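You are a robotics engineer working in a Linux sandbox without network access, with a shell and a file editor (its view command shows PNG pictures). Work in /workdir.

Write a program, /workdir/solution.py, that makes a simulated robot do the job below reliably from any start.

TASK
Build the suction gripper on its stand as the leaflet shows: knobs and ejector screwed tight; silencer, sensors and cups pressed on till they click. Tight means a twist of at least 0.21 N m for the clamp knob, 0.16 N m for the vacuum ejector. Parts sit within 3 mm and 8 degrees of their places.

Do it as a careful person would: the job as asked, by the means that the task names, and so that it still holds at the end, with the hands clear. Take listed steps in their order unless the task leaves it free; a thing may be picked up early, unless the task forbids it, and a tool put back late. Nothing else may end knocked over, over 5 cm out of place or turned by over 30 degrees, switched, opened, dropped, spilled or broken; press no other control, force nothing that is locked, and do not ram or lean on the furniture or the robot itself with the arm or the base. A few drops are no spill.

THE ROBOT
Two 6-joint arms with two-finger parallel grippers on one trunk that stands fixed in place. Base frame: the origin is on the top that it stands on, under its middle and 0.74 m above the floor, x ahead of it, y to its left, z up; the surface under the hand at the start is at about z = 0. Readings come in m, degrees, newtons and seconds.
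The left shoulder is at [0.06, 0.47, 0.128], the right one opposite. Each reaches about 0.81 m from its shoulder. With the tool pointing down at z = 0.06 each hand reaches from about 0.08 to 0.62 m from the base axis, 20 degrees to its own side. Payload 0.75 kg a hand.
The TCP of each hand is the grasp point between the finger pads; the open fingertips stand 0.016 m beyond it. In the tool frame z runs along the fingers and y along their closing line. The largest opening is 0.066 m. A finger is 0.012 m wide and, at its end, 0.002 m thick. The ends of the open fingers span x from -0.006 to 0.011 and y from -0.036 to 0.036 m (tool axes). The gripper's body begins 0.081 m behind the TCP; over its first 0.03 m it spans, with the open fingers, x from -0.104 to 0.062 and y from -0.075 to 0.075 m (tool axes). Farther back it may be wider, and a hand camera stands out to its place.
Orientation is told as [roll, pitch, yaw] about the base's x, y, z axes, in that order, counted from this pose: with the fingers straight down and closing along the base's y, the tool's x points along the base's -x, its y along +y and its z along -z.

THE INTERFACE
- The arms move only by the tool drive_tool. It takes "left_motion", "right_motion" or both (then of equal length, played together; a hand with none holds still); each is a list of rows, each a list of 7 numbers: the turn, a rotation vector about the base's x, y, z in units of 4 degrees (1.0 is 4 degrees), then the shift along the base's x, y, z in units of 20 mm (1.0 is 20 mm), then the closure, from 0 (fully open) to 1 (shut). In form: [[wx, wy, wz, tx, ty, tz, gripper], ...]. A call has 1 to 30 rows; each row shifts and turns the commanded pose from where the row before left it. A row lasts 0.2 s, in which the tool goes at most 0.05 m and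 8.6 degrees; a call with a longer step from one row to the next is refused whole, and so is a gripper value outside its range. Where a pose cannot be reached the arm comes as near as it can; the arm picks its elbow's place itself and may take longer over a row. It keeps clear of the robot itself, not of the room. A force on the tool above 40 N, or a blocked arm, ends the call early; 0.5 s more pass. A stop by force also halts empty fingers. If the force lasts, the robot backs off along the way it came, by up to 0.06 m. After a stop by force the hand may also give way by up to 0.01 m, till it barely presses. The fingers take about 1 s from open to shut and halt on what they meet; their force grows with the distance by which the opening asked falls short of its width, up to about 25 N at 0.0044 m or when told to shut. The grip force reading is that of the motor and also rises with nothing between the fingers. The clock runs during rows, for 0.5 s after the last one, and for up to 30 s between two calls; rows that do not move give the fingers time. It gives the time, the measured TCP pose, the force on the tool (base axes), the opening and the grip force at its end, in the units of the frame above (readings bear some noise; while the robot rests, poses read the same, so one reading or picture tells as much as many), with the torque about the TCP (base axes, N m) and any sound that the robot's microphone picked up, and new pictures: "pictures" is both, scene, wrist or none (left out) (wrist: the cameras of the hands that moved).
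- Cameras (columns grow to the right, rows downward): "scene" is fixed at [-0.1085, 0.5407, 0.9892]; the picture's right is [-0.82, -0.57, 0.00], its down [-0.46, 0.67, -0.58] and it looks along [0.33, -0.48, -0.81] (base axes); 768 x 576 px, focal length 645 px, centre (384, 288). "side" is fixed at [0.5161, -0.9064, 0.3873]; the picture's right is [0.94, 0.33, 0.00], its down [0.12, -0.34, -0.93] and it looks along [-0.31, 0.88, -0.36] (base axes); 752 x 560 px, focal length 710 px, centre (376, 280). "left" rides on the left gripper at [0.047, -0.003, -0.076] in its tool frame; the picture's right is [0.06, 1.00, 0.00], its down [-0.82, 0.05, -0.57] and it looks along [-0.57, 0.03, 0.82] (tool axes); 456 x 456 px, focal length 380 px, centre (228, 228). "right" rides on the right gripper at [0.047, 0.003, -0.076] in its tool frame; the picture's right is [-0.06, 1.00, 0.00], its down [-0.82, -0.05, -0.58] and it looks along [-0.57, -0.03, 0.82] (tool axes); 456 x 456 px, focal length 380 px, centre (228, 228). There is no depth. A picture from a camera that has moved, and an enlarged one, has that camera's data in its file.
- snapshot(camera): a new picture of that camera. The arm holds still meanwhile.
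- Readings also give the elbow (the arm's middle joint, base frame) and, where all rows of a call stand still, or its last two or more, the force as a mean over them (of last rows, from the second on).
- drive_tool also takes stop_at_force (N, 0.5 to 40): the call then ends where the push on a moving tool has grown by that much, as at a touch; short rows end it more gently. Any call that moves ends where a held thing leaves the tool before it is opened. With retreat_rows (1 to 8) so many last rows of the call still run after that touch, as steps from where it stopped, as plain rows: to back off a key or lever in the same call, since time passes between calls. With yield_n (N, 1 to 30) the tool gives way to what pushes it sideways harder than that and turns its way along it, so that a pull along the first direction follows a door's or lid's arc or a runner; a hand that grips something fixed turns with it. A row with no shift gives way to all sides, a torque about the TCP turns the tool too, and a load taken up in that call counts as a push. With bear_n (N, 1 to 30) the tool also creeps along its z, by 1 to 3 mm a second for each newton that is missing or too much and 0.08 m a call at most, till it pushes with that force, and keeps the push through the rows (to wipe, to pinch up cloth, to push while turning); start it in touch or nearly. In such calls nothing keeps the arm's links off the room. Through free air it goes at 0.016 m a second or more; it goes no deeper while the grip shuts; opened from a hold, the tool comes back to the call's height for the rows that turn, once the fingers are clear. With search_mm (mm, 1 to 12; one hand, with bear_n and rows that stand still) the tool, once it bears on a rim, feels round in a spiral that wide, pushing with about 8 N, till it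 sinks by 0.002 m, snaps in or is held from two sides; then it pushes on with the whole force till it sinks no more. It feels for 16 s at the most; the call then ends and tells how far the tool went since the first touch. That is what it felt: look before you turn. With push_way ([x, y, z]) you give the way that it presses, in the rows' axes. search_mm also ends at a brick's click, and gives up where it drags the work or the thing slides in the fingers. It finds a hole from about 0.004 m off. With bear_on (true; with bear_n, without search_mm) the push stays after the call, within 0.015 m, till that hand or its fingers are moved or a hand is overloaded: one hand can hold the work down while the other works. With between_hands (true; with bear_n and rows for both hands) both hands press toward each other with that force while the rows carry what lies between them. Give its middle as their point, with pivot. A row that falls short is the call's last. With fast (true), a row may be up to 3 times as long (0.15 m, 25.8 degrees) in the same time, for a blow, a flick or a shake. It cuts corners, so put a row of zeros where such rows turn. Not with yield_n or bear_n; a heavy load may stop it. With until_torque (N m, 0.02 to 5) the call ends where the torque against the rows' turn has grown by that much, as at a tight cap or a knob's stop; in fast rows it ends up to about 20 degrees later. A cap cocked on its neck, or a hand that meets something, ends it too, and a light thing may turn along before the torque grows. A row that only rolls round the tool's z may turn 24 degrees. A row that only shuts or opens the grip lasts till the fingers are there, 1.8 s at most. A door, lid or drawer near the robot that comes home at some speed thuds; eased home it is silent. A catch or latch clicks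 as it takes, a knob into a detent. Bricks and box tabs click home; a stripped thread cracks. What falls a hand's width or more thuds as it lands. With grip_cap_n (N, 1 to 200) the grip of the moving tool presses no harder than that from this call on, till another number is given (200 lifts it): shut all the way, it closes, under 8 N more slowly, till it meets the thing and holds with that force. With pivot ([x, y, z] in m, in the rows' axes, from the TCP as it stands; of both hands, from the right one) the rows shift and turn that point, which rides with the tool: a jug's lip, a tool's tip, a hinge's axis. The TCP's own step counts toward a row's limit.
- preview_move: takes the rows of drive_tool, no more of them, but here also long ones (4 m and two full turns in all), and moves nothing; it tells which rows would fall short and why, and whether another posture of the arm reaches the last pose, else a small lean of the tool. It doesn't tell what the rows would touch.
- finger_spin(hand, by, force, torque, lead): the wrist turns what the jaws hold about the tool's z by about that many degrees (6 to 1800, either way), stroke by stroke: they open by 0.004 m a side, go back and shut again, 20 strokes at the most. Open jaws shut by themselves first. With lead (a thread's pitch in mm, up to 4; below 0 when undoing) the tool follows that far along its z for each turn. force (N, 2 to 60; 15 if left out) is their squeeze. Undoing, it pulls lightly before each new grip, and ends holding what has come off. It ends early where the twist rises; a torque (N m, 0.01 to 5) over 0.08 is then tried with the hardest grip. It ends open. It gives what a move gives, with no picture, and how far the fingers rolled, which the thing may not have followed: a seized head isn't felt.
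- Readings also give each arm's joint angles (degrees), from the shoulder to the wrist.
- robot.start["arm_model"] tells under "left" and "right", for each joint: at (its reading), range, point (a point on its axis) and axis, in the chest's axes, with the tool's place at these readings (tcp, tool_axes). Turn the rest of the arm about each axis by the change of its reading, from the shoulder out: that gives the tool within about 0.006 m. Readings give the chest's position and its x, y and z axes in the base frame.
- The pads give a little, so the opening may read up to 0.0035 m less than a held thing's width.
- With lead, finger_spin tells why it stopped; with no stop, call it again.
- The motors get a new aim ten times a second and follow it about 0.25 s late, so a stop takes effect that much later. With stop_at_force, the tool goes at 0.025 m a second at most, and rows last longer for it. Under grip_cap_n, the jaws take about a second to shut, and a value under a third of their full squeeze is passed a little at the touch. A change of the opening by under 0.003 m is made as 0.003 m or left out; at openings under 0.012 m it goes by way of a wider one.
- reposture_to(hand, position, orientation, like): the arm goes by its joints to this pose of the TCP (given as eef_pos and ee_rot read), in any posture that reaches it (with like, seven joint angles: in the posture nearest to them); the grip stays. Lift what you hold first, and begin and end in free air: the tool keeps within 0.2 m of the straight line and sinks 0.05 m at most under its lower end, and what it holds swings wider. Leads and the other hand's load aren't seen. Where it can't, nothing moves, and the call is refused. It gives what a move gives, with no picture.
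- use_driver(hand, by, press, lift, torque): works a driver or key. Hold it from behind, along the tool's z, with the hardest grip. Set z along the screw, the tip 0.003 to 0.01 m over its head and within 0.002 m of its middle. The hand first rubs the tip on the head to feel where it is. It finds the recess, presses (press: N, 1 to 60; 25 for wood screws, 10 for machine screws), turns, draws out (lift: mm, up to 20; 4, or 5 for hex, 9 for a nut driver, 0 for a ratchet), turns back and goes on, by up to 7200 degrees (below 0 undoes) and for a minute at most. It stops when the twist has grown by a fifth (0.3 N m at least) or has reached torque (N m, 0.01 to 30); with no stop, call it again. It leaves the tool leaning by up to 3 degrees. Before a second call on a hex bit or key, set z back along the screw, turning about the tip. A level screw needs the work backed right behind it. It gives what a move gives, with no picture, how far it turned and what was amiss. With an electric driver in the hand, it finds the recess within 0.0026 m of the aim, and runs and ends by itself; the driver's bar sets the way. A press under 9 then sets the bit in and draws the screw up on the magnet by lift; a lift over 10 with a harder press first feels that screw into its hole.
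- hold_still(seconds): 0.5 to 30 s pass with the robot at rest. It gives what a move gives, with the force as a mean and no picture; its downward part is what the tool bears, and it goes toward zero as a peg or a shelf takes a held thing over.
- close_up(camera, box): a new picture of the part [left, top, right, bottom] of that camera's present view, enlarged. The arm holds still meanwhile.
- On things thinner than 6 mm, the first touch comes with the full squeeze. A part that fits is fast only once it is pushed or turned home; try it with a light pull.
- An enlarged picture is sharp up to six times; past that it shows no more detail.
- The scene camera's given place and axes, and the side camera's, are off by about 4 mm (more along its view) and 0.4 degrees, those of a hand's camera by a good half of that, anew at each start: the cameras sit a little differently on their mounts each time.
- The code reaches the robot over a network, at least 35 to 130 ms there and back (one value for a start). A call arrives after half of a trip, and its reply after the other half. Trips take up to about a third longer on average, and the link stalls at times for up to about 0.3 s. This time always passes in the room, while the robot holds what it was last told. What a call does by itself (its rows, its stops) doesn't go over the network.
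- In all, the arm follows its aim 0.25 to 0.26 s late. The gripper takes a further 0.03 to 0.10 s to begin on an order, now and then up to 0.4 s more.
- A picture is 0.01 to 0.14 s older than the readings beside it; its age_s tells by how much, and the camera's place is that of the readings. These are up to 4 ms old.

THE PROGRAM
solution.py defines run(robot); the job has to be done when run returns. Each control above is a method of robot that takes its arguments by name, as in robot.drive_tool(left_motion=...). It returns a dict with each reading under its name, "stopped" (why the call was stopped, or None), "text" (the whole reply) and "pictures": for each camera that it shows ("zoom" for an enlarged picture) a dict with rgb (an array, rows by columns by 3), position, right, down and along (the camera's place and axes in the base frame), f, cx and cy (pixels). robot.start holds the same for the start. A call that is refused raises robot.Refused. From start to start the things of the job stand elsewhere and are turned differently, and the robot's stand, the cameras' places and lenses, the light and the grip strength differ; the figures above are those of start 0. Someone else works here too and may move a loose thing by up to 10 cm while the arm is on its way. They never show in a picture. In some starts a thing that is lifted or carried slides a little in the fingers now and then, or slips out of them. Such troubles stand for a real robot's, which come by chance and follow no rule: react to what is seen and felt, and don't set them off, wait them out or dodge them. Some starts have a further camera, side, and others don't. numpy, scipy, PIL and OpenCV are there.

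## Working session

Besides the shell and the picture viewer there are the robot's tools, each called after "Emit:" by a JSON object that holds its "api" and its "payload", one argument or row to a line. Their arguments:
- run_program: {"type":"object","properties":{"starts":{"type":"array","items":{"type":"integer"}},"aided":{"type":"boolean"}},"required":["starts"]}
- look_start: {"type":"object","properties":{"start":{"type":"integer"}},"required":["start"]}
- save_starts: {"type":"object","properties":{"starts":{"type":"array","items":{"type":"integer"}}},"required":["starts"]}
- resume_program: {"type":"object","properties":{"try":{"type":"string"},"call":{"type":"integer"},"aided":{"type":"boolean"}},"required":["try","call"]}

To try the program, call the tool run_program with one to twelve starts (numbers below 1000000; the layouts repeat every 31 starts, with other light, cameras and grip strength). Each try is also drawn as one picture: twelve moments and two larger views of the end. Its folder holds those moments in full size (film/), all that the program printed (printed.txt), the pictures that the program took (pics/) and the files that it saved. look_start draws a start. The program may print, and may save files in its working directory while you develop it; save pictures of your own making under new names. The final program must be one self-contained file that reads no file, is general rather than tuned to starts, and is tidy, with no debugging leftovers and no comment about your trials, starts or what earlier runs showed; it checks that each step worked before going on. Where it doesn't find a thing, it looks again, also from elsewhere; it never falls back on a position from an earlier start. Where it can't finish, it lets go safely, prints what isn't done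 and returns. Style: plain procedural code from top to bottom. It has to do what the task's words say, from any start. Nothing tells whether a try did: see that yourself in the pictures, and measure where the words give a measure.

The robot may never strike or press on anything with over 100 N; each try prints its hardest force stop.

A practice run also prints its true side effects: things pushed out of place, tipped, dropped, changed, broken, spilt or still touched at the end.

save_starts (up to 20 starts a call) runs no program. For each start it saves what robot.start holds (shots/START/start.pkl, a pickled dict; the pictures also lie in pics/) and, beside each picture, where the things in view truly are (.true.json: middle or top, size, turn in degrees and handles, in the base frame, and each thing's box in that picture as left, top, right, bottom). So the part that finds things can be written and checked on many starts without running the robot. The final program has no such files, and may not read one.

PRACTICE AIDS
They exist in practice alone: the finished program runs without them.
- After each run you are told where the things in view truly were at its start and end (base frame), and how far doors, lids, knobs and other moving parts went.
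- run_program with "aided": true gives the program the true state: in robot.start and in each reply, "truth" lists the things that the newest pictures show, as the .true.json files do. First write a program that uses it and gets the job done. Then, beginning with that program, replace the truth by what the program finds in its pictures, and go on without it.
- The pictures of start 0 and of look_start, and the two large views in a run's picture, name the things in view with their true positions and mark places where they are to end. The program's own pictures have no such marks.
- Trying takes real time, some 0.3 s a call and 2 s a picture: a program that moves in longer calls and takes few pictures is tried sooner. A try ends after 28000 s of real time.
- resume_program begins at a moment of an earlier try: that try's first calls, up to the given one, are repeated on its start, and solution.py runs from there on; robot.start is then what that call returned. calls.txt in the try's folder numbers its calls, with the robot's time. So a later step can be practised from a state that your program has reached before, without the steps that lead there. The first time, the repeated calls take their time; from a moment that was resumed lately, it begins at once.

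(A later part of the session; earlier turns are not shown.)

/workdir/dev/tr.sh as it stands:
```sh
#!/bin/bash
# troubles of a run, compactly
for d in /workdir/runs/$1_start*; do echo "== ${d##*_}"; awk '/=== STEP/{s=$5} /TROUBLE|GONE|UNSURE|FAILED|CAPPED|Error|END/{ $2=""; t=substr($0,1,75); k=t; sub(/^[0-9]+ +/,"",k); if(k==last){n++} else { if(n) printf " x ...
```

Emit:
{"api": "run_program", "payload": {
  "starts": [188,191,193,195,197,198,200,201,203,207,210,211]
}}

```text
start 188: the program ran to its end; ended at 1455 s after 919 calls; force stops 0; side effects: none; picture: runs/031_start188/film.png
truly, at the start (base frame, m): tool spine middle [0.403, 0.414, 0.023], turned -171.0 degrees; cross arm middle [0.068, 0.257, 0.025], turned -167.0 degrees; stem spring middle [0.389, -0.282, 0.013], turned -76.0 degrees; stem spring middle [0.191, -0.465, 0.013], turned -31.0 degrees; cross arm middle [0.234, 0.198, 0.025], turned -97.0 degrees; stem spring middle [0.294, -0.143, 0.008], turned -166.0 degrees; stem spring middle [0.175, -0.129, 0.013], turned -71.0 degrees; clamp knob middle [0.359, 0.174, 0.01], turned -146.0 degrees; pan sensor middle [0.353, -0.124, 0.008], turned -59.0 degrees; suction cup middle [0.257, 0.059, 0.024], turned 114.0 degrees; suction cup middle [0.457, -0.316, 0.012], turned -25.0 degrees; clamp knob middle [0.332, 0.318, 0.01], turned -168.0 degrees; pan sensor middle [0.382, -0.04, 0.008], turned 33.0 degrees; suction cup middle [0.301, -0.464, 0.012], turned -28.0 degrees; suction cup middle [0.296, -0.235, 0.026], turned -6.0 degrees; vacuum ejector middle [0.148, -0.008, 0.014], turned 160.0 degrees
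truly, at the end (base frame, m): tool spine middle [0.27, 0.01, 0.059], turned 90.0 degrees; cross arm middle [0.27, 0.095, 0.081], turned -90.0 degrees; stem spring middle [0.213, 0.095, 0.085], turned -116.0 degrees; stem spring middle [0.328, 0.095, 0.085], turned -120.0 degrees; cross arm middle [0.269, -0.075, 0.081], turned 90.0 degrees; stem spring middle [0.327, -0.075, 0.085], turned -81.0 degrees; stem spring middle [0.212, -0.075, 0.085], turned 4.0 degrees; clamp knob middle [0.27, -0.075, 0.078], turned -25.0 degrees; pan sensor middle [0.27, -0.034, 0.072], turned 178.0 degrees; suction cup middle [0.211, -0.075, 0.111], turned 35.0 degrees; suction cup middle [0.327, -0.075, 0.111], turned 34.0 degrees; clamp knob middle [0.27, 0.095, 0.078], turned 161.0 degrees; pan sensor middle [0.27, 0.054, 0.072], turned -176.0 degrees; suction cup middle [0.328, 0.095, 0.111], turned 168.0 degrees; suction cup middle [0.212, 0.095, 0.111], turned 156.0 degrees; vacuum ejector middle [0.27, 0.01, 0.075], turned -27.0 degrees
The gripper is built.
snaps 7

start 191: the program ran to its end; ended at 1240 s after 814 calls; force stops 0; side effects: none; picture: runs/031_start191/film.png
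truly, at the start (base frame, m): tool spine middle [0.369, 0.337, 0.023], turned -157.0 degrees; cross arm middle [0.346, 0.189, 0.025], turned -29.0 degrees; stem spring middle [0.418, -0.204, 0.013], turned 108.0 degrees; stem spring middle [0.383, -0.211, 0.013], turned 11.0 degrees; cross arm middle [0.145, -0.04, 0.025], turned 164.0 degrees; stem spring middle [0.462, -0.369, 0.013], turned 25.0 degrees; stem spring middle [0.178, -0.185, 0.013], turned -66.0 degrees; clamp knob middle [0.182, 0.313, 0.01], turned -52.0 degrees; pan sensor middle [0.219, -0.241, 0.008], turned 59.0 degrees; suction cup middle [0.18, -0.3, 0.012], turned -95.0 degrees; suction cup middle [0.349, -0.33, 0.026], turned -164.0 degrees; clamp knob middle [0.483, -0.07, 0.01], turned 92.0 degrees; pan sensor middle [0.443, -0.257, 0.008], turned -20.0 degrees; suction cup middle [0.186, -0.437, 0.012], turned -57.0 degrees; suction cup middle [0.376, -0.508, 0.012], turned 115.0 degrees; vacuum ejector middle [0.222, -0.119, 0.014], turned -82.0 degrees
truly, at the end (base frame, m): tool spine middle [0.32, -0.04, 0.059], turned -90.0 degrees; cross arm middle [0.32, 0.045, 0.081], turned 90.0 degrees; stem spring middle [0.378, -0.124, 0.085], turned 83.0 degrees; stem spring middle [0.263, -0.125, 0.085], turned -14.0 degrees; cross arm middle [0.321, -0.125, 0.081], turned 91.0 degrees; stem spring middle [0.378, 0.045, 0.085], turned -74.0 degrees; stem spring middle [0.263, 0.045, 0.085], turned -16.0 degrees; clamp knob middle [0.32, 0.045, 0.078], turned -85.0 degrees; pan sensor middle [0.32, -0.084, 0.072], turned -180.0 degrees; suction cup middle [0.378, 0.045, 0.111], turned 113.0 degrees; suction cup middle [0.379, -0.124, 0.111], turned -121.0 degrees; clamp knob middle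 [0.32, -0.125, 0.078], turned 41.0 degrees; pan sensor middle [0.32, 0.004, 0.072], turned 161.0 degrees; suction cup middle [0.263, -0.125, 0.111], turned -12.0 degrees; suction cup middle [0.262, 0.045, 0.111], turned 51.0 degrees; vacuum ejector middle [0.32, -0.04, 0.075], turned 155.0 degrees
The gripper is built.
snaps 7

start 193: the program ran to its end; ended at 1402 s after 870 calls; force stops 0; side effects: none; picture: runs/031_start193/film.png
truly, at the start (base frame, m): tool spine middle [0.225, 0.241, 0.023], turned -173.0 degrees; cross arm middle [0.545, 0.351, 0.025], turned 91.0 degrees; stem spring middle [0.163, -0.082, 0.013], turned -147.0 degrees; stem spring middle [0.282, -0.202, 0.027], turned 60.0 degrees; cross arm middle [0.402, 0.429, 0.025], turned -1.0 degrees; stem spring middle [0.203, -0.149, 0.013], turned 92.0 degrees; stem spring middle [0.31, -0.102, 0.013], turned 71.0 degrees; clamp knob middle [0.314, 0.517, 0.01], turned 6.0 degrees; pan sensor middle [0.38, -0.107, 0.008], turned 174.0 degrees; suction cup middle [0.295, -0.418, 0.012], turned 51.0 degrees; suction cup middle [0.439, -0.166, 0.013], turned -172.0 degrees; clamp knob middle [0.155, 0.107, 0.01], turned 136.0 degrees; pan sensor middle [0.195, -0.305, 0.008], turned 134.0 degrees; suction cup middle [0.188, -0.028, 0.012], turned 77.0 degrees; suction cup middle [0.322, -0.255, 0.026], turned -70.0 degrees; vacuum ejector middle [0.266, 0.08, 0.026], turned 21.0 degrees
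truly, at the end (base frame, m): tool spine middle [0.32, 0.06, 0.059], turned 90.0 degrees; cross arm middle [0.32, -0.026, 0.081], turned 90.0 degrees; stem spring middle [0.378, 0.144, 0.085], turned -116.0 degrees; stem spring middle [0.378, -0.025, 0.085], turned 150.0 degrees; cross arm middle [0.32, 0.145, 0.081], turned 90.0 degrees; stem spring middle [0.262, 0.145, 0.085], turned -99.0 degrees; stem spring middle [0.263, -0.025, 0.085], turned 57.0 degrees; clamp knob middle [0.319, 0.145, 0.078], turned -64.0 degrees; pan sensor middle [0.32, 0.104, 0.072], turned -147.0 degrees; suction cup middle [0.262, 0.144, 0.111], turned -111.0 degrees; suction cup middle [0.262, -0.026, 0.111], turned 42.0 degrees; clamp knob middle [0.32, -0.025, 0.078], turned 96.0 degrees; pan sensor middle [0.32, 0.016, 0.072], turned 166.0 degrees; suction cup middle [0.378, 0.145, 0.111], turned -145.0 degrees; suction cup middle [0.378, -0.025, 0.111], turned 169.0 degrees; vacuum ejector middle [0.32, 0.06, 0.075], turned 154.0 degrees
The gripper is built.
snaps 7

start 195: the program ran to its end; ended at 1356 s after 892 calls; force stops 0; side effects: none; picture: runs/031_start195/film.png
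truly, at the start (base frame, m): tool spine middle [0.123, 0.304, 0.023], turned 47.0 degrees; cross arm middle [0.365, 0.131, 0.025], turned -128.0 degrees; stem spring middle [0.288, 0.049, 0.025], turned -81.0 degrees; stem spring middle [0.5, -0.358, 0.013], turned 155.0 degrees; cross arm middle [0.515, 0.247, 0.025], turned 66.0 degrees; stem spring middle [0.177, -0.401, 0.013], turned -23.0 degrees; stem spring middle [0.398, -0.209, 0.013], turned -28.0 degrees; clamp knob middle [0.138, 0.025, 0.01], turned -169.0 degrees; pan sensor middle [0.251, -0.207, 0.008], turned 102.0 degrees; suction cup middle [0.333, -0.236, 0.026], turned -111.0 degrees; suction cup middle [0.176, -0.065, 0.012], turned 17.0 degrees; clamp knob middle [0.307, 0.269, 0.01], turned -24.0 degrees; pan sensor middle [0.118, -0.325, 0.008], turned -98.0 degrees; suction cup middle [0.302, -0.504, 0.012], turned -12.0 degrees; suction cup middle [0.3, -0.329, 0.026], turned -112.0 degrees; vacuum ejector middle [0.468, -0.301, 0.014], turned 106.0 degrees
truly, at the end (base frame, m): tool spine middle [0.32, -0.04, 0.059], turned -91.0 degrees; cross arm middle [0.322, 0.045, 0.081], turned -90.0 degrees; stem spring middle [0.379, 0.045, 0.085], turned 30.0 degrees; stem spring middle [0.264, 0.045, 0.085], turned -95.0 degrees; cross arm middle [0.319, -0.124, 0.081], turned -91.0 degrees; stem spring middle [0.261, -0.124, 0.085], turned -11.0 degrees; stem spring middle [0.376, -0.125, 0.085], turned -75.0 degrees; clamp knob middle [0.319, -0.125, 0.078], turned 146.0 degrees; pan sensor middle [0.321, 0.004, 0.072], turned -176.0 degrees; suction cup middle [0.261, -0.124, 0.111], turned -81.0 degrees; suction cup middle [0.38, 0.045, 0.111], turned 102.0 degrees; clamp knob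 middle [0.321, 0.045, 0.078], turned -81.0 degrees; pan sensor middle [0.319, -0.084, 0.072], turned 165.0 degrees; suction cup middle [0.377, -0.125, 0.111], turned 48.0 degrees; suction cup middle [0.264, 0.045, 0.111], turned 23.0 degrees; vacuum ejector middle [0.32, -0.04, 0.075], turned 127.0 degrees
The gripper is built.
snaps 7

start 197: the program ran to its end; ended at 1409 s after 884 calls; force stops 0; side effects: none; picture: runs/031_start197/film.png
truly, at the start (base frame, m): tool spine middle [0.313, 0.342, 0.023], turned -79.0 degrees; cross arm middle [0.457, 0.162, 0.025], turned 6.0 degrees; stem spring middle [0.301, 0.006, 0.025], turned -55.0 degrees; stem spring middle [0.219, -0.093, 0.013], turned 144.0 degrees; cross arm middle [0.215, 0.303, 0.025], turned 176.0 degrees; stem spring middle [0.443, -0.324, 0.013], turned -161.0 degrees; stem spring middle [0.369, -0.384, 0.013], turned -65.0 degrees; clamp knob middle [0.474, 0.381, 0.01], turned -144.0 degrees; pan sensor middle [0.162, -0.1, 0.008], turned -13.0 degrees; suction cup middle [0.193, -0.028, 0.012], turned 62.0 degrees; suction cup middle [0.179, -0.381, 0.012], turned 99.0 degrees; clamp knob middle [0.445, 0.32, 0.01], turned 131.0 degrees; pan sensor middle [0.432, -0.283, 0.008], turned 100.0 degrees; suction cup middle [0.32, -0.159, 0.026], turned -74.0 degrees; suction cup middle [0.196, -0.144, 0.012], turned -86.0 degrees; vacuum ejector middle [0.274, -0.385, 0.014], turned -2.0 degrees
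truly, at the end (base frame, m): tool spine middle [0.32, 0.06, 0.059], turned -90.0 degrees; cross arm middle [0.32, -0.024, 0.081], turned 90.0 degrees; stem spring middle [0.262, 0.145, 0.085], turned 154.0 degrees; stem spring middle [0.378, 0.145, 0.085], turned 6.0 degrees; cross arm middle [0.32, 0.145, 0.081], turned -90.0 degrees; stem spring middle [0.378, -0.024, 0.085], turned -136.0 degrees; stem spring middle [0.262, -0.024, 0.085], turned -87.0 degrees; clamp knob middle [0.32, 0.145, 0.078], turned 176.0 degrees; pan sensor middle [0.32, 0.104, 0.072], turned 176.0 degrees; suction cup middle [0.378, 0.145, 0.111], turned 32.0 degrees; suction cup middle [0.262, -0.024, 0.111], turned 114.0 degrees; clamp knob middle [0.32, -0.025, 0.078], turned 102.0 degrees; pan sensor middle [0.32, 0.016, 0.072], turned 137.0 degrees; suction cup middle [0.378, -0.025, 0.111], turned 32.0 degrees; suction cup middle [0.262, 0.145, 0.111], turned 78.0 degrees; vacuum ejector middle [0.32, 0.06, 0.075], turned -22.0 degrees
The gripper is built.
snaps 7

start 198: the program ran to its end; ended at 1273 s after 866 calls; force stops 0; side effects: none; picture: runs/031_start198/film.png
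truly, at the start (base frame, m): tool spine middle [0.123, 0.277, 0.023], turned -42.0 degrees; cross arm middle [0.418, 0.16, 0.025], turned -109.0 degrees; stem spring middle [0.177, -0.457, 0.013], turned 130.0 degrees; stem spring middle [0.206, -0.193, 0.013], turned 135.0 degrees; cross arm middle [0.43, 0.388, 0.025], turned -168.0 degrees; stem spring middle [0.445, -0.329, 0.013], turned 130.0 degrees; stem spring middle [0.166, -0.392, 0.013], turned 146.0 degrees; clamp knob middle [0.195, 0.104, 0.01], turned 102.0 degrees; pan sensor middle [0.312, -0.19, 0.008], turned -131.0 degrees; suction cup middle [0.284, -0.294, 0.026], turned 94.0 degrees; suction cup middle [0.359, -0.071, 0.024], turned 89.0 degrees; clamp knob middle [0.456, 0.266, 0.01], turned 86.0 degrees; pan sensor middle [0.485, -0.318, 0.008], turned 119.0 degrees; suction cup middle [0.165, -0.339, 0.012], turned 98.0 degrees; suction cup middle [0.206, -0.277, 0.012], turned -49.0 degrees; vacuum ejector middle [0.351, -0.257, 0.028], turned -15.0 degrees
truly, at the end (base frame, m): tool spine middle [0.32, -0.04, 0.059], turned 90.0 degrees; cross arm middle [0.32, 0.045, 0.081], turned -90.0 degrees; stem spring middle [0.262, -0.125, 0.085], turned 177.0 degrees; stem spring middle [0.262, 0.045, 0.085], turned -139.0 degrees; cross arm middle [0.32, -0.125, 0.081], turned 90.0 degrees; stem spring middle [0.377, 0.045, 0.085], turned 36.0 degrees; stem spring middle [0.378, -0.126, 0.085], turned 155.0 degrees; clamp knob middle [0.32, -0.125, 0.078], turned 39.0 degrees; pan sensor middle [0.32, -0.084, 0.072], turned 153.0 degrees; suction cup middle [0.378, -0.126, 0.111], turned 93.0 degrees; suction cup middle [0.378, 0.045, 0.111], turned 56.0 degrees; clamp knob middle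 [0.32, 0.045, 0.078], turned 41.0 degrees; pan sensor middle [0.32, 0.004, 0.072], turned -155.0 degrees; suction cup middle [0.262, 0.045, 0.111], turned 24.0 degrees; suction cup middle [0.262, -0.125, 0.111], turned -35.0 degrees; vacuum ejector middle [0.32, -0.04, 0.075], turned -34.0 degrees
The gripper is built.
snaps 7

start 200: the program ran to its end; ended at 1437 s after 873 calls; force stops 0; side effects: none; picture: runs/031_start200/film.png
truly, at the start (base frame, m): tool spine middle [0.215, 0.48, 0.023], turned -85.0 degrees; cross arm middle [0.317, 0.331, 0.025], turned 82.0 degrees; stem spring middle [0.363, 0.119, 0.025], turned -25.0 degrees; stem spring middle [0.182, -0.133, 0.013], turned -70.0 degrees; cross arm middle [0.281, 0.256, 0.025], turned 85.0 degrees; stem spring middle [0.202, -0.171, 0.013], turned 6.0 degrees; stem spring middle [0.29, -0.091, 0.013], turned 140.0 degrees; clamp knob middle [0.425, 0.425, 0.01], turned -136.0 degrees; pan sensor middle [0.192, -0.381, 0.008], turned -145.0 degrees; suction cup middle [0.502, -0.27, 0.012], turned -111.0 degrees; suction cup middle [0.477, -0.157, 0.012], turned 90.0 degrees; clamp knob middle [0.274, 0.571, 0.01], turned 86.0 degrees; pan sensor middle [0.072, -0.245, 0.008], turned 50.0 degrees; suction cup middle [0.417, -0.388, 0.012], turned 95.0 degrees; suction cup middle [0.198, -0.081, 0.012], turned 88.0 degrees; vacuum ejector middle [0.29, -0.041, 0.026], turned -90.0 degrees
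truly, at the end (base frame, m): tool spine middle [0.32, 0.06, 0.059], turned -90.0 degrees; cross arm middle [0.32, 0.144, 0.081], turned 90.0 degrees; stem spring middle [0.378, 0.144, 0.085], turned 74.0 degrees; stem spring middle [0.263, 0.145, 0.085], turned 143.0 degrees; cross arm middle [0.319, -0.025, 0.081], turned 90.0 degrees; stem spring middle [0.377, -0.026, 0.085], turned 1.0 degrees; stem spring middle [0.262, -0.024, 0.085], turned 97.0 degrees; clamp knob middle [0.319, -0.025, 0.078], turned 158.0 degrees; pan sensor middle [0.32, 0.104, 0.072], turned -165.0 degrees; suction cup middle [0.377, -0.025, 0.111], turned -81.0 degrees; suction cup middle [0.261, -0.024, 0.111], turned 73.0 degrees; clamp knob middle [0.32, 0.145, 0.078], turned -5.0 degrees; pan sensor middle [0.32, 0.016, 0.072], turned 155.0 degrees; suction cup middle [0.262, 0.145, 0.111], turned -54.0 degrees; suction cup middle [0.378, 0.144, 0.111], turned 129.0 degrees; vacuum ejector middle [0.32, 0.06, 0.075], turned 127.0 degrees
The gripper is built.
snaps 7

start 201: the program ran to its end; ended at 1803 s after 1082 calls; force stops 0; side effects: none; picture: runs/031_start201/film.png
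truly, at the start (base frame, m): tool spine middle [0.239, 0.282, 0.023], turned -170.0 degrees; cross arm middle [0.426, 0.248, 0.025], turned -140.0 degrees; stem spring middle [0.453, -0.131, 0.013], turned -16.0 degrees; stem spring middle [0.179, -0.037, 0.013], turned 90.0 degrees; cross arm middle [0.365, 0.432, 0.025], turned -10.0 degrees; stem spring middle [0.351, -0.234, 0.027], turned 177.0 degrees; stem spring middle [0.47, -0.197, 0.013], turned 82.0 degrees; clamp knob middle [0.299, 0.446, 0.01], turned 68.0 degrees; pan sensor middle [0.11, -0.213, 0.008], turned 92.0 degrees; suction cup middle [0.422, -0.026, 0.012], turned 64.0 degrees; suction cup middle [0.188, 0.143, 0.012], turned 22.0 degrees; clamp knob middle [0.526, 0.412, 0.01], turned 102.0 degrees; pan sensor middle [0.073, -0.147, 0.008], turned 85.0 degrees; suction cup middle [0.281, -0.37, 0.012], turned -44.0 degrees; suction cup middle [0.188, -0.087, 0.012], turned 49.0 degrees; vacuum ejector middle [0.211, 0.007, 0.014], turned 71.0 degrees
truly, at the end (base frame, m): tool spine middle [0.32, 0.11, 0.059], turned 89.0 degrees; cross arm middle [0.321, 0.195, 0.081], turned -91.0 degrees; stem spring middle [0.261, 0.026, 0.085], turned 6.0 degrees; stem spring middle [0.379, 0.194, 0.085], turned 119.0 degrees; cross arm middle [0.319, 0.025, 0.081], turned -90.0 degrees; stem spring middle [0.263, 0.196, 0.085], turned 41.0 degrees; stem spring middle [0.377, 0.026, 0.085], turned -107.0 degrees; clamp knob middle [0.321, 0.195, 0.078], turned -8.0 degrees; pan sensor middle [0.321, 0.154, 0.072], turned -168.0 degrees; suction cup middle [0.261, 0.025, 0.111], turned 31.0 degrees; suction cup middle [0.263, 0.196, 0.111], turned -147.0 degrees; clamp knob middle [0.319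, 0.025, 0.078], turned -9.0 degrees; pan sensor middle [0.319, 0.066, 0.072], turned 47.0 degrees; suction cup middle [0.377, 0.026, 0.111], turned -148.0 degrees; suction cup middle [0.379, 0.194, 0.111], turned 78.0 degrees; vacuum ejector middle [0.32, 0.11, 0.075], turned 129.0 degrees
Trouble: the ejector could not be built in
The gripper is built.
snaps 7

start 203: the program ran to its end; ended at 1368 s after 866 calls; force stops 0; side effects: none; picture: runs/031_start203/film.png
truly, at the start (base frame, m): tool spine middle [0.203, 0.48, 0.023], turned -117.0 degrees; cross arm middle [0.45, 0.337, 0.025], turned 83.0 degrees; stem spring middle [0.132, -0.332, 0.008], turned 27.0 degrees; stem spring middle [0.176, 0.129, 0.025], turned -67.0 degrees; cross arm middle [0.011, 0.22, 0.025], turned -20.0 degrees; stem spring middle [0.243, 0.165, 0.025], turned 13.0 degrees; stem spring middle [0.246, -0.358, 0.013], turned 39.0 degrees; clamp knob middle [0.133, 0.333, 0.01], turned 179.0 degrees; pan sensor middle [0.046, -0.297, 0.008], turned 53.0 degrees; suction cup middle [0.329, 0.03, 0.012], turned 127.0 degrees; suction cup middle [0.254, -0.164, 0.026], turned 121.0 degrees; clamp knob middle [0.102, 0.278, 0.01], turned -178.0 degrees; pan sensor middle [0.255, -0.05, 0.008], turned -38.0 degrees; suction cup middle [0.148, -0.364, 0.012], turned -85.0 degrees; suction cup middle [0.094, -0.05, 0.012], turned -17.0 degrees; vacuum ejector middle [0.373, -0.231, 0.014], turned -47.0 degrees
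truly, at the end (base frame, m): tool spine middle [0.22, 0.11, 0.059], turned -90.0 degrees; cross arm middle [0.22, 0.025, 0.081], turned 90.0 degrees; stem spring middle [0.163, 0.025, 0.085], turned -65.0 degrees; stem spring middle [0.278, 0.025, 0.085], turned 87.0 degrees; cross arm middle [0.219, 0.195, 0.081], turned 90.0 degrees; stem spring middle [0.277, 0.195, 0.085], turned 67.0 degrees; stem spring middle [0.162, 0.194, 0.085], turned -103.0 degrees; clamp knob middle [0.22, 0.025, 0.078], turned 148.0 degrees; pan sensor middle [0.22, 0.066, 0.072], turned 51.0 degrees; suction cup middle [0.277, 0.195, 0.111], turned -127.0 degrees; suction cup middle [0.278, 0.025, 0.111], turned 78.0 degrees; clamp knob middle [0.219, 0.195, 0.078], turned -136.0 degrees; pan sensor middle [0.22, 0.154, 0.072], turned -33.0 degrees; suction cup middle [0.162, 0.025, 0.111], turned 3.0 degrees; suction cup middle [0.161, 0.194, 0.111], turned -44.0 degrees; vacuum ejector middle [0.22, 0.11, 0.075], turned -18.0 degrees
The gripper is built.
snaps 7

start 207: the program ran to its end; ended at 1600 s after 1010 calls; force stops 0; side effects: none; picture: runs/031_start207/film.png
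truly, at the start (base frame, m): tool spine middle [0.206, 0.344, 0.023], turned 5.0 degrees; cross arm middle [0.419, 0.185, 0.025], turned 180.0 degrees; stem spring middle [0.452, -0.44, 0.013], turned 23.0 degrees; stem spring middle [0.505, -0.373, 0.013], turned -169.0 degrees; cross arm middle [0.555, 0.276, 0.025], turned 174.0 degrees; stem spring middle [0.169, -0.099, 0.013], turned -157.0 degrees; stem spring middle [0.381, -0.364, 0.027], turned -61.0 degrees; clamp knob middle [0.333, 0.151, 0.01], turned 176.0 degrees; pan sensor middle [0.066, -0.278, 0.008], turned 113.0 degrees; suction cup middle [0.044, -0.238, 0.012], turned -94.0 degrees; suction cup middle [0.145, -0.016, 0.013], turned 19.0 degrees; clamp knob middle [0.23, 0.187, 0.01], turned 92.0 degrees; pan sensor middle [0.336, -0.201, 0.008], turned 165.0 degrees; suction cup middle [0.323, -0.152, 0.024], turned 100.0 degrees; suction cup middle [0.369, -0.258, 0.026], turned 167.0 degrees; vacuum ejector middle [0.181, -0.015, 0.014], turned -35.0 degrees
truly, at the end (base frame, m): tool spine middle [0.32, -0.04, 0.059], turned 89.0 degrees; cross arm middle [0.321, 0.045, 0.081], turned -91.0 degrees; stem spring middle [0.376, -0.125, 0.085], turned 77.0 degrees; stem spring middle [0.261, -0.124, 0.085], turned -122.0 degrees; cross arm middle [0.319, -0.124, 0.081], turned -91.0 degrees; stem spring middle [0.379, 0.044, 0.085], turned 9.0 degrees; stem spring middle [0.264, 0.046, 0.085], turned 91.0 degrees; clamp knob middle [0.319, -0.125, 0.078], turned -35.0 degrees; pan sensor middle [0.319, -0.084, 0.072], turned 148.0 degrees; suction cup middle [0.379, 0.044, 0.111], turned 38.0 degrees; suction cup middle [0.377, -0.125, 0.111], turned 171.0 degrees; clamp knob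 middle [0.321, 0.045, 0.078], turned 101.0 degrees; pan sensor middle [0.321, 0.004, 0.072], turned -172.0 degrees; suction cup middle [0.261, -0.123, 0.111], turned 114.0 degrees; suction cup middle [0.263, 0.046, 0.111], turned -58.0 degrees; vacuum ejector middle [0.32, -0.04, 0.075], turned 174.0 degrees
The gripper is built.
snaps 7

start 210: the program ran to its end; ended at 1501 s after 960 calls; force stops 0; side effects: none; picture: runs/031_start210/film.png
truly, at the start (base frame, m): tool spine middle [0.113, 0.317, 0.023], turned -15.0 degrees; cross arm middle [0.451, 0.204, 0.025], turned -18.0 degrees; stem spring middle [0.46, -0.163, 0.008], turned -95.0 degrees; stem spring middle [0.31, -0.154, 0.027], turned 145.0 degrees; cross arm middle [0.389, 0.519, 0.025], turned -79.0 degrees; stem spring middle [0.206, -0.2, 0.013], turned -155.0 degrees; stem spring middle [0.256, -0.109, 0.013], turned -169.0 degrees; clamp knob middle [0.381, 0.227, 0.01], turned 62.0 degrees; pan sensor middle [0.145, -0.083, 0.008], turned -5.0 degrees; suction cup middle [0.172, -0.268, 0.012], turned 106.0 degrees; suction cup middle [0.352, -0.311, 0.026], turned 67.0 degrees; clamp knob middle [0.489, 0.315, 0.01], turned -115.0 degrees; pan sensor middle [0.478, -0.089, 0.008], turned -174.0 degrees; suction cup middle [0.195, -0.408, 0.012], turned -111.0 degrees; suction cup middle [0.223, -0.036, 0.013], turned -39.0 degrees; vacuum ejector middle [0.505, -0.267, 0.014], turned -30.0 degrees
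truly, at the end (base frame, m): tool spine middle [0.32, 0.06, 0.059], turned 90.0 degrees; cross arm middle [0.319, -0.025, 0.081], turned 91.0 degrees; stem spring middle [0.262, -0.027, 0.085], turned 60.0 degrees; stem spring middle [0.262, 0.144, 0.085], turned -13.0 degrees; cross arm middle [0.319, 0.144, 0.081], turned -90.0 degrees; stem spring middle [0.377, 0.145, 0.085], turned 84.0 degrees; stem spring middle [0.377, -0.024, 0.085], turned -132.0 degrees; clamp knob middle [0.32, 0.145, 0.078], turned 56.0 degrees; pan sensor middle [0.32, 0.104, 0.072], turned -108.0 degrees; suction cup middle [0.261, 0.144, 0.111], turned -86.0 degrees; suction cup middle [0.377, -0.024, 0.111], turned -171.0 degrees; clamp knob middle [0.32, -0.025, 0.078], turned 165.0 degrees; pan sensor middle [0.32, 0.016, 0.072], turned 144.0 degrees; suction cup middle [0.262, -0.027, 0.111], turned 103.0 degrees; suction cup middle [0.377, 0.145, 0.111], turned -10.0 degrees; vacuum ejector middle [0.32, 0.06, 0.075], turned 36.0 degrees
The gripper is built.
snaps 7

start 211: the program ran to its end; ended at 1412 s after 888 calls; force stops 0; side effects: none; picture: runs/031_start211/film.png
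truly, at the start (base frame, m): tool spine middle [0.226, 0.35, 0.023], turned 88.0 degrees; cross arm middle [0.368, 0.263, 0.025], turned -108.0 degrees; stem spring middle [0.352, -0.288, 0.027], turned 73.0 degrees; stem spring middle [0.165, 0.164, 0.013], turned -164.0 degrees; cross arm middle [0.34, 0.401, 0.025], turned -94.0 degrees; stem spring middle [0.191, -0.351, 0.013], turned -77.0 degrees; stem spring middle [0.256, -0.362, 0.013], turned 25.0 degrees; clamp knob middle [0.503, 0.327, 0.01], turned -117.0 degrees; pan sensor middle [0.389, -0.279, 0.008], turned -118.0 degrees; suction cup middle [0.23, 0.072, 0.024], turned -166.0 degrees; suction cup middle [0.143, -0.325, 0.012], turned 46.0 degrees; pan sensor middle [0.176, -0.265, 0.008], turned 73.0 degrees; suction cup middle [0.138, 0.009, 0.012], turned -30.0 degrees; suction cup middle [0.372, -0.027, 0.012], turned -143.0 degrees; vacuum ejector middle [0.396, -0.135, 0.014], turned -148.0 degrees; exhaust silencer middle [0.399, 0.06, 0.009], turned 45.0 degrees
truly, at the end (base frame, m): tool spine middle [0.27, 0.11, 0.059], turned 89.0 degrees; cross arm middle [0.269, 0.026, 0.081], turned -91.0 degrees; stem spring middle [0.214, 0.197, 0.085], turned -57.0 degrees; stem spring middle [0.329, 0.194, 0.085], turned 116.0 degrees; cross arm middle [0.272, 0.195, 0.081], turned -91.0 degrees; stem spring middle [0.211, 0.027, 0.085], turned -39.0 degrees; stem spring middle [0.327, 0.024, 0.085], turned 164.0 degrees; clamp knob middle [0.271, 0.195, 0.078], turned 158.0 degrees; pan sensor middle [0.269, 0.066, 0.072], turned -80.0 degrees; suction cup middle [0.33, 0.194, 0.111], turned 118.0 degrees; suction cup middle [0.327, 0.024, 0.111], turned -59.0 degrees; clamp knob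 middle [0.269, 0.025, 0.078], turned -137.0 degrees; pan sensor middle [0.271, 0.154, 0.072], turned -129.0 degrees; suction cup middle [0.211, 0.027, 0.111], turned -65.0 degrees; suction cup middle [0.214, 0.196, 0.111], turned -129.0 degrees; vacuum ejector middle [0.27, 0.11, 0.075], turned -21.0 degrees
The gripper is built.
snaps 7
```

```bash
cd /workdir; bash dev/tr.sh 031 | cut -c1-200; python3 - <<'E'
import glob
for f in sorted(glob.glob('runs/031*/notes.txt')):
    out=[]
    for l in open(f):
        w=l.split()
        if len(w)>3 and w[2]=='q5': q=float(w[3]); out.append('|')
        if len(w)>3 and w[2]=='tighten': out.append('%.0f%s'%(float(w[3])-q,w[4][0])); q=float(w[3])
        if len(w)>3 and w[2]=='more': out.append('%.1f:%.2f'%(float(w[3])-q,float(w[5])))
    print(f[14:17],' '.join(out))
E
```

```text
== start188
 s13 735  GONE
 s16 919  END
== start191
 s16 814  END
== start193
 s16 870  END
== start195
 s16 892  END
== start197
 s16 884  END
== start198
 s0 55  TROUBLE the sensor slipped out of the hand
 s6 419  TROUBLE the silencer slipped out of the hand
 s16 866  END
== start200
 s16 873  END
== start201
 s5 314  TROUBLE the ejector slipped out of the hand
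 s5 341  TROUBLE the ejector could not be picked up x5
 s5 447  FAILED Traceback (most recent call last):
 s5 raise  %s could not be built in" % kind)
 s5 RuntimeError:  ejector could not be built in
 s5 474  TROUBLE the ejector could not be picked up
 s5 501  TROUBLE there is no clear way for the left arm
 s16 1035  TROUBLE a straight move is out of reach
 s16 1082  END
== start203
 s16 866  END
== start207
 s13 780  GONE
 s16 1010  END
== start210
 s5 328  TROUBLE the ejector slipped out of the hand
 s16 960  END
== start211
 s7 441  TROUBLE the sensor slipped out of the hand
 s16 836  TROUBLE there is no clear way for the right arm
 s16 888  END
188 | 10T 0.2:0.27 1.8:0.34 4.7:0.37 | 11T 0.4:0.36 | 4T 0.2:0.25 2.5:0.33
191 | 9T 0.1:0.29 1.7:0.47 | 6T 0.1:0.27 2.0:0.34 4.5:0.39 | 6T 0.1:0.29 2.7:0.30 5.0:0.32
193 | 13T 0.2:0.27 2.0:0.37 | 7T 0.2:0.28 1.7:0.41 | 11T 0.1:0.28 3.0:0.30 4.8:0.32
195 | 11T 0.2:0.29 2.1:0.35 4.5:0.39 | 7T 0.1:0.25 1.7:0.41 | 9T 0.3:0.25 2.8:0.35
197 | 11T 0.3:0.26 2.2:0.35 4.9:0.38 | 30F | 6T 0.2:0.29 2.1:0.37 | 3T 0.1:0.28 2.6:0.27 5.1:0.27 7.8:0.28 10.6:0.25
198 | 4T 0.4:0.26 1.9:0.41 | 5T 0.2:0.26 1.8:0.39 | 7T 0.2:0.26 2.8:0.26 4.9:0.30 7.8:0.23 10.8:0.19
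200 | 16T 0.4:0.31 2.0:0.35 4.2:0.40 | 6T 0.1:0.27 2.1:0.36 | 11T 0.6:0.23 3.0:0.31
201 | 9T 0.2:0.27 1.9:0.39 | 3T 0.1:0.25 1.9:0.32 4.4:0.36 | 3T 0.1:0.22 2.5:0.30 5.1:0.29 7.5:0.41
203 | 17T 0.4:0.25 1.9:0.40 | 10T 0.1:0.30 1.9:0.36 | 2T 0.2:0.28 1.6:0.39
207 | 11T 0.2:0.30 2.0:0.36 | 5T 0.4:0.28 2.0:0.43 | 4T 0.1:0.29 2.2:0.29 4.8:0.32
210 | 8T 0.2:0.29 1.9:0.31 4.4:0.41 | 3T 0.1:0.32 1.7:0.43 | 6T 0.1:0.21 2.1:0.33
211 | 14T 0.1:0.28 1.5:0.45 | 5T 0.2:0.25 2.1:0.39 | 4T 0.1:0.10 1.3:0.35
```

```bash
cd /workdir; grep -h SOUND runs/031*/notes.txt | cut -c13- | sort | uniq -c; awk '$1>=296 && $1<=530' runs/031_start201/notes.txt | grep -v checkpoint | cut -c1-190 | head -150
```

```text
     84 SOUND drive_tool heard snap
 296  538.7 q5 -160.809
 297  540.4 STOPPED drive_tool stopped in row 4 (left hand): the torque grew by the amount asked; the commanded pose is now the measured one
 297  540.4 tighten -157.809 True 28.1 -0.046
 298  541.4 more -157.708 28.1 0.246
 299  542.5 more -155.904 28.1 0.324
 300  543.5 more -153.449 28.1 0.363
 303  546.8 measure knob 0.864 0.95 [-0.13, 1.09, 0.65] [-0.12, -0.11, 21.9]
 303  546.8 === STEP 5 ejector cpu 28.278 MB 120
 303  546.8 plan ejector left -50 0.008 6.98 [0.15, 0.06, 0.0]
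 306  556.3 examine ejector [192.74, 37.58, 14.87] 89.465 merit 0.812 agree 0.681 0.681 moved [0.04, -0.11, 1.52]
 308  559.7 closer 0.751 [0.2, 0.39, -0.37] (np.float64(1.0), np.float64(0.8611111111111112))
 311  562.6 grasp miss [0.07, 0.14, 0.16] [0.8, -10.8, -1.9]
 312  564.0 gripped 26.6 24.5 [-0.84, 0.05, 0.21]
 313  565.5 feel ejector agree 0.722 shift [-1.08, 0.07, 1.56] turn [-0.02, -0.12, 0.04]
 314  567.7 STOPPED drive_tool stopped in row 5 (left hand): the held thing left the tool; the commanded pose is now the measured one
 314  567.7 TROUBLE the ejector slipped out of the hand
 315  570.1 plan ejector right -50 0.005 11.13 [0.13, 0.06, 0.0]
 319  585.9 examine ejector [174.33, 104.13, 14.67] 89.751 merit 0.834 agree 0.705 0.705 moved [-0.35, 0.91, 1.2]
 319  585.9 plan ejector right -50 0.005 15.63 [0.13, 0.06, 0.0]
 321  589.0 examine ejector [174.37, 104.06, 14.39] 89.721 merit 0.837 agree 0.71 0.71 moved [0.04, -0.07, -0.28]
 321  589.0 plan ejector right -50 0.005 16.6 [0.13, 0.06, 0.0]
 323  592.2 examine ejector [174.23, 104.38, 14.74] 89.688 merit 0.841 agree 0.717 0.717 moved [-0.14, 0.32, 0.34]
 323  592.2 plan ejector right -50 0.005 19.9 [0.13, 0.06, 0.0]
 325  595.4 examine ejector [174.17, 104.18, 14.65] 89.673 merit 0.832 agree 0.705 0.705 moved [-0.07, -0.2, -0.08]
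 325  595.4 plan ejector right -50 0.005 21.41 [0.13, 0.06, 0.0]
 327  598.5 examine ejector [174.29, 104.02, 14.55] 89.731 merit 0.842 agree 0.71 0.71 moved [0.12, -0.16, -0.11]
 327  598.5 plan ejector right -50 0.005 21.71 [0.13, 0.06, 0.0]
 329  601.6 examine ejector [174.28, 103.99, 14.42] 89.712 merit 0.84 agree 0.71 0.71 moved [-0.01, -0.03, -0.13]
 329  601.6 plan ejector right -50 0.005 23.02 [0.13, 0.06, 0.0]
 331  604.7 examine ejector [174.25, 103.97, 14.45] 89.723 merit 0.842 agree 0.71 0.71 moved [-0.03, -0.02, 0.03]
 331  604.7 plan ejector right -50 0.005 24.45 [0.13, 0.06, 0.0]
 333  607.8 examine ejector [174.31, 104.03, 14.43] 89.74 merit 0.839 agree 0.706 0.706 moved [0.05, 0.07, -0.01]
 333  607.8 plan ejector right -50 0.005 25.73 [0.13, 0.06, 0.0]
 335  610.9 examine ejector [174.26, 104.16, 14.64] 89.754 merit 0.837 agree 0.708 0.704 moved [-0.04, 0.13, 0.21]
 335  610.9 plan ejector right -50 0.005 28.37 [0.13, 0.06, 0.0]
 337  614.0 examine ejector [174.17, 103.98, 14.67] 89.701 merit 0.831 agree 0.704 0.704 moved [-0.09, -0.18, 0.03]
 337  614.0 plan ejector right -50 0.005 29.3 [0.13, 0.06, 0.0]
 339  617.2 examine ejector [174.54, 104.02, 14.54] 89.707 merit 0.842 agree 0.716 0.716 moved [0.37, 0.04, -0.13]
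 339  617.2 plan ejector right -50 0.008 30.03 [0.13, 0.06, 0.0]
 341  620.4 examine ejector [174.34, 103.93, 14.19] 89.675 merit 0.842 agree 0.715 0.715 moved [-0.2, -0.09, -0.36]
 341  620.4 TROUBLE the ejector could not be picked up
 343  623.7 plan ejector right -50 0.005 35.44 [0.13, 0.06, 0.0]
 345  626.7 examine ejector [174.29, 103.92, 14.41] 89.681 merit 0.838 agree 0.707 0.707 moved [-0.05, -0.01, 0.23]
 345  626.7 plan ejector right -50 0.005 37.27 [0.13, 0.06, 0.0]
 347  629.9 examine ejector [174.45, 104.14, 14.59] 89.705 merit 0.842 agree 0.716 0.716 moved [0.16, 0.22, 0.17]
 347  629.9 plan ejector right -50 0.005 39.25 [0.13, 0.06, 0.0]
 349  633.1 examine ejector [174.29, 104.14, 14.43] 89.717 merit 0.84 agree 0.713 0.711 moved [-0.16, -0.0, -0.15]
 349  633.1 plan ejector right -50 0.005 40.55 [0.13, 0.06, 0.0]
 351  636.3 examine ejector [174.34, 103.98, 14.66] 89.714 merit 0.84 agree 0.707 0.707 moved [0.05, -0.16, 0.23]
 351  636.3 plan ejector right -50 0.005 41.65 [0.13, 0.06, 0.0]
 353  639.8 examine ejector [174.21, 104.07, 14.58] 89.725 merit 0.838 agree 0.706 0.706 moved [-0.14, 0.09, -0.09]
 353  639.8 plan ejector right -50 0.005 43.46 [0.13, 0.06, 0.0]
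 355  643.0 examine ejector [174.05, 104.13, 14.37] 89.719 merit 0.837 agree 0.708 0.708 moved [-0.15, 0.06, -0.21]
 355  643.0 plan ejector right -50 0.005 46.7 [0.13, 0.06, 0.0]
 357  646.1 examine ejector [174.37, 103.9, 14.71] 89.726 merit 0.839 agree 0.707 0.707 moved [0.32, -0.22, 0.34]
 357  646.1 plan ejector right -50 0.008 45.71 [0.13, 0.06, 0.0]
 359  649.2 examine ejector [174.26, 104.22, 14.49] 89.694 merit 0.836 agree 0.705 0.705 moved [-0.11, 0.31, -0.22]
 359  649.2 plan ejector right -50 0.005 48.71 [0.13, 0.06, 0.0]
 361  652.2 examine ejector [174.27, 103.95, 14.45] 89.698 merit 0.834 agree 0.706 0.705 moved [0.01, -0.27, -0.04]
 361  652.2 plan ejector right -50 0.005 49.0 [0.13, 0.06, 0.0]
 363  655.3 examine ejector [174.31, 103.98, 14.4] 89.694 merit 0.84 agree 0.714 0.714 moved [0.04, 0.03, -0.05]
 363  655.3 plan ejector right -50 0.005 50.36 [0.13, 0.06, 0.0]
 365  658.5 examine ejector [174.26, 103.97, 14.4] 89.693 merit 0.842 agree 0.713 0.713 moved [-0.04, -0.01, -0.0]
 365  658.5 plan ejector right -50 0.005 52.28 [0.13, 0.06, 0.0]
 367  661.6 examine ejector [174.22, 104.23, 14.42] 89.741 merit 0.841 agree 0.712 0.712 moved [-0.04, 0.26, 0.01]
 367  661.6 TROUBLE the ejector could not be picked up
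 369  664.8 plan ejector right -50 0.005 58.87 [0.13, 0.06, 0.0]
 371  667.9 examine ejector [174.47, 104.19, 14.59] 89.714 merit 0.842 agree 0.713 0.713 moved [0.25, -0.04, 0.18]
 371  667.9 plan ejector right -50 0.008 59.66 [0.13, 0.06, 0.0]
 373  671.1 examine ejector [174.37, 104.19, 14.59] 89.694 merit 0.842 agree 0.715 0.715 moved [-0.1, 0.0, -0.0]
 373  671.1 plan ejector right -50 0.005 61.01 [0.13, 0.06, 0.0]
 375  674.6 examine ejector [174.35, 103.89, 14.45] 89.7 merit 0.837 agree 0.708 0.708 moved [-0.02, -0.29, -0.14]
 375  674.6 plan ejector right -50 0.005 61.88 [0.13, 0.06, 0.0]
 377  678.2 examine ejector [174.35, 104.19, 14.62] 89.72 merit 0.841 agree 0.713 0.714 moved [-0.0, 0.3, 0.16]
 377  678.2 plan ejector right -50 0.005 64.15 [0.13, 0.06, 0.0]
 379  681.7 examine ejector [174.28, 104.1, 14.42] 89.714 merit 0.839 agree 0.712 0.712 moved [-0.06, -0.09, -0.19]
 379  681.7 plan ejector right -50 0.005 65.78 [0.13, 0.06, 0.0]
 381  685.2 examine ejector [174.37, 104.31, 14.57] 89.714 merit 0.839 agree 0.709 0.709 moved [0.08, 0.21, 0.15]
 381  685.2 plan ejector right -50 0.005 67.96 [0.13, 0.06, 0.0]
 383  688.8 examine ejector [174.38, 104.19, 14.56] 89.712 merit 0.839 agree 0.708 0.708 moved [0.01, -0.12, -0.01]
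 383  688.8 plan ejector right -50 0.005 68.5 [0.13, 0.06, 0.0]
 385  692.3 examine ejector [174.48, 104.14, 14.37] 89.745 merit 0.841 agree 0.714 0.714 moved [0.09, -0.06, -0.19]
 385  692.3 plan ejector right -50 0.005 69.38 [0.13, 0.06, 0.0]
 387  695.9 examine ejector [174.41, 104.15, 14.31] 89.74 merit 0.838 agree 0.709 0.709 moved [-0.06, 0.01, -0.06]
 387  695.9 plan ejector right -50 0.005 71.34 [0.13, 0.06, 0.0]
 389  699.5 examine ejector [174.43, 103.79, 14.52] 89.715 merit 0.84 agree 0.711 0.711 moved [0.01, -0.36, 0.21]
 389  699.5 plan ejector right -50 0.005 71.73 [0.13, 0.06, 0.0]
 391  702.9 examine ejector [174.23, 103.96, 14.59] 89.701 merit 0.839 agree 0.713 0.713 moved [-0.19, 0.17, 0.07]
 391  702.9 plan ejector right -50 0.005 74.21 [0.13, 0.06, 0.0]
 393  706.2 examine ejector [174.3, 104.13, 14.52] 89.702 merit 0.837 agree 0.715 0.715 moved [0.06, 0.18, -0.06]
 393  706.2 TROUBLE the ejector could not be picked up
 395  709.5 plan ejector right -50 0.005 80.6 [0.13, 0.06, 0.0]
 397  712.7 examine ejector [174.41, 104.12, 14.46] 89.676 merit 0.84 agree 0.712 0.712 moved [0.11, -0.01, -0.07]
 397  712.7 plan ejector right -50 0.005 81.52 [0.13, 0.06, 0.0]
 399  716.1 examine ejector [174.45, 104.14, 14.55] 89.721 merit 0.84 agree 0.716 0.716 moved [0.05, 0.01, 0.09]
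 399  716.1 plan ejector right -50 0.005 82.72 [0.13, 0.06, 0.0]
 401  719.5 examine ejector [174.3, 104.25, 14.42] 89.744 merit 0.836 agree 0.708 0.708 moved [-0.16, 0.11, -0.12]
 401  719.5 plan ejector right -50 0.005 85.76 [0.13, 0.06, 0.0]
 403  723.0 examine ejector [174.26, 103.99, 14.57] 89.751 merit 0.839 agree 0.705 0.706 moved [-0.03, -0.26, 0.14]
 403  723.0 plan ejector right -50 0.005 86.36 [0.13, 0.06, 0.0]
 405  726.4 examine ejector [174.28, 104.07, 14.63] 89.685 merit 0.839 agree 0.704 0.704 moved [0.01, 0.08, 0.06]
 405  726.4 plan ejector right -50 0.005 88.2 [0.13, 0.06, 0.0]
 407  729.9 examine ejector [174.56, 104.16, 14.61] 89.676 merit 0.838 agree 0.708 0.708 moved [0.28, 0.1, -0.02]
 407  729.9 plan ejector right -50 0.008 88.6 [0.13, 0.06, 0.0]
 409  733.5 examine ejector [174.24, 104.15, 14.52] 89.677 merit 0.835 agree 0.713 0.713 moved [-0.31, -0.02, -0.09]
 409  733.5 plan ejector right -50 0.005 91.19 [0.13, 0.06, 0.0]
 411  737.1 examine ejector [174.28, 104.12, 14.44] 89.685 merit 0.843 agree 0.715 0.715 moved [0.03, -0.03, -0.08]
 411  737.1 plan ejector right -50 0.005 92.52 [0.13, 0.06, 0.0]
 413  740.7 examine ejector [174.2, 103.87, 14.55] 89.712 merit 0.836 agree 0.702 0.702 moved [-0.07, -0.25, 0.11]
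 413  740.7 plan ejector right -50 0.005 93.35 [0.13, 0.06, 0.0]
 415  744.2 examine ejector [174.35, 104.01, 14.52] 89.725 merit 0.838 agree 0.707 0.707 moved [0.15, 0.14, -0.03]
 415  744.2 plan ejector right -50 0.005 94.72 [0.13, 0.06, 0.0]
 417  747.8 examine ejector [174.19, 104.02, 14.73] 89.734 merit 0.837 agree 0.707 0.707 moved [-0.16, 0.01, 0.22]
 417  747.8 plan ejector right -50 0.005 97.2 [0.13, 0.06, 0.0]
 419  751.4 examine ejector [174.45, 104.06, 14.46] 89.719 merit 0.837 agree 0.71 0.709 moved [0.26, 0.03, -0.27]
 419  751.4 TROUBLE the ejector could not be picked up
 421  754.7 plan ejector right -50 0.005 101.33 [0.13, 0.06, 0.0]
 423  758.0 examine ejector [174.53, 104.14, 14.37] 89.698 merit 0.843 agree 0.713 0.713 moved [0.08, 0.09, -0.09]
 423  758.0 plan ejector right -50 0.005 102.84 [0.13, 0.06, 0.0]
 425  761.6 examine ejector [174.26, 104.15, 14.65] 89.712 merit 0.842 agree 0.717 0.717 moved [-0.26, 0.0, 0.28]
 425  761.6 plan ejector right -50 0.005 105.8 [0.13, 0.06, 0.0]
 427  765.2 examine ejector [174.44, 103.95, 14.38] 89.752 merit 0.835 agree 0.708 0.708 moved [0.17, -0.2, -0.27]
 427  765.2 plan ejector right -50 0.005 105.36 [0.13, 0.06, 0.0]
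 429  768.8 examine ejector [174.36, 104.15, 14.49] 89.726 merit 0.84 agree 0.715 0.715 moved [-0.08, 0.2, 0.1]
 429  768.8 plan ejector right -50 0.005 107.57 [0.13, 0.06, 0.0]
 431  772.4 examine ejector [174.11, 104.01, 14.49] 89.707 merit 0.839 agree 0.706 0.706 moved [-0.25, -0.14, 0.01]
 431  772.4 plan ejector right -50 0.005 110.84 [0.13, 0.06, 0.0]
 433  775.9 examine ejector [174.33, 104.09, 14.56] 89.69 merit 0.836 agree 0.708 0.708 moved [0.22, 0.08, 0.07]
 433  775.9 plan ejector right -50 0.005 111.13 [0.13, 0.06, 0.0]
 435  779.5 examine ejector [174.2, 104.24, 14.83] 89.738 merit 0.844 agree 0.709 0.709 moved [-0.13, 0.15, 0.27]
 435  779.5 plan ejector right -50 0.005 113.65 [0.13, 0.06, 0.0]
 437  783.1 examine ejector [174.2, 104.1, 14.57] 89.721 merit 0.841 agree 0.711 0.711 moved [0.0, -0.14, -0.26]
 437  783.1 plan ejector right -50 0.005 114.79 [0.13, 0.06, 0.0]
 439  786.6 examine ejector [174.27, 104.09, 14.54] 89.689 merit 0.839 agree 0.709 0.709 moved [0.07, -0.01, -0.03]
 439  786.6 plan ejector right -50 0.005 115.63 [0.13, 0.06, 0.0]
 441  790.0 examine ejector [174.4, 104.16, 14.64] 89.707 merit 0.84 agree 0.711 0.711 moved [0.13, 0.07, 0.09]
 441  790.0 plan ejector right -50 0.005 116.95 [0.13, 0.06, 0.0]
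 443  793.5 examine ejector [174.49, 104.21, 14.54] 89.73 merit 0.833 agree 0.706 0.708 moved [0.09, 0.05, -0.1]
 443  793.5 plan ejector right -50 0.005 118.03 [0.13, 0.06, 0.0]
 445  797.0 examine ejector [174.17, 104.15, 14.51] 89.714 merit 0.834 agree 0.705 0.705 moved [-0.31, -0.06, -0.02]
 445  797.0 TROUBLE the ejector could not be picked up
 447  800.3 FAILED Traceback (most recent call last):
 449  809.2 === STEP 5 ejector cpu 162.399 MB 120
 449  809.2 plan ejector right -50 0.005 125.0 [0.13, 0.06, 0.0]
 452  823.8 examine ejector [174.31, 103.93, 14.12] 89.663 merit 0.837 agree 0.713 0.713 moved [0.14, -0.22, -0.39]
 452  823.8 plan ejector right -50 0.005 124.73 [0.13, 0.06, 0.0]
 454  827.2 examine ejector [174.23, 104.04, 14.81] 89.723 merit 0.841 agree 0.713 0.713 moved [-0.08, 0.11, 0.69]
 454  827.2 plan ejector right -50 0.005 127.47 [0.13, 0.06, 0.0]
 456  830.6 examine ejector [174.37, 103.82, 14.62] 89.75 merit 0.834 agree 0.709 0.709 moved [0.15, -0.21, -0.19]
 456  830.6 plan ejector right -50 0.005 127.84 [0.13, 0.06, 0.0]
```

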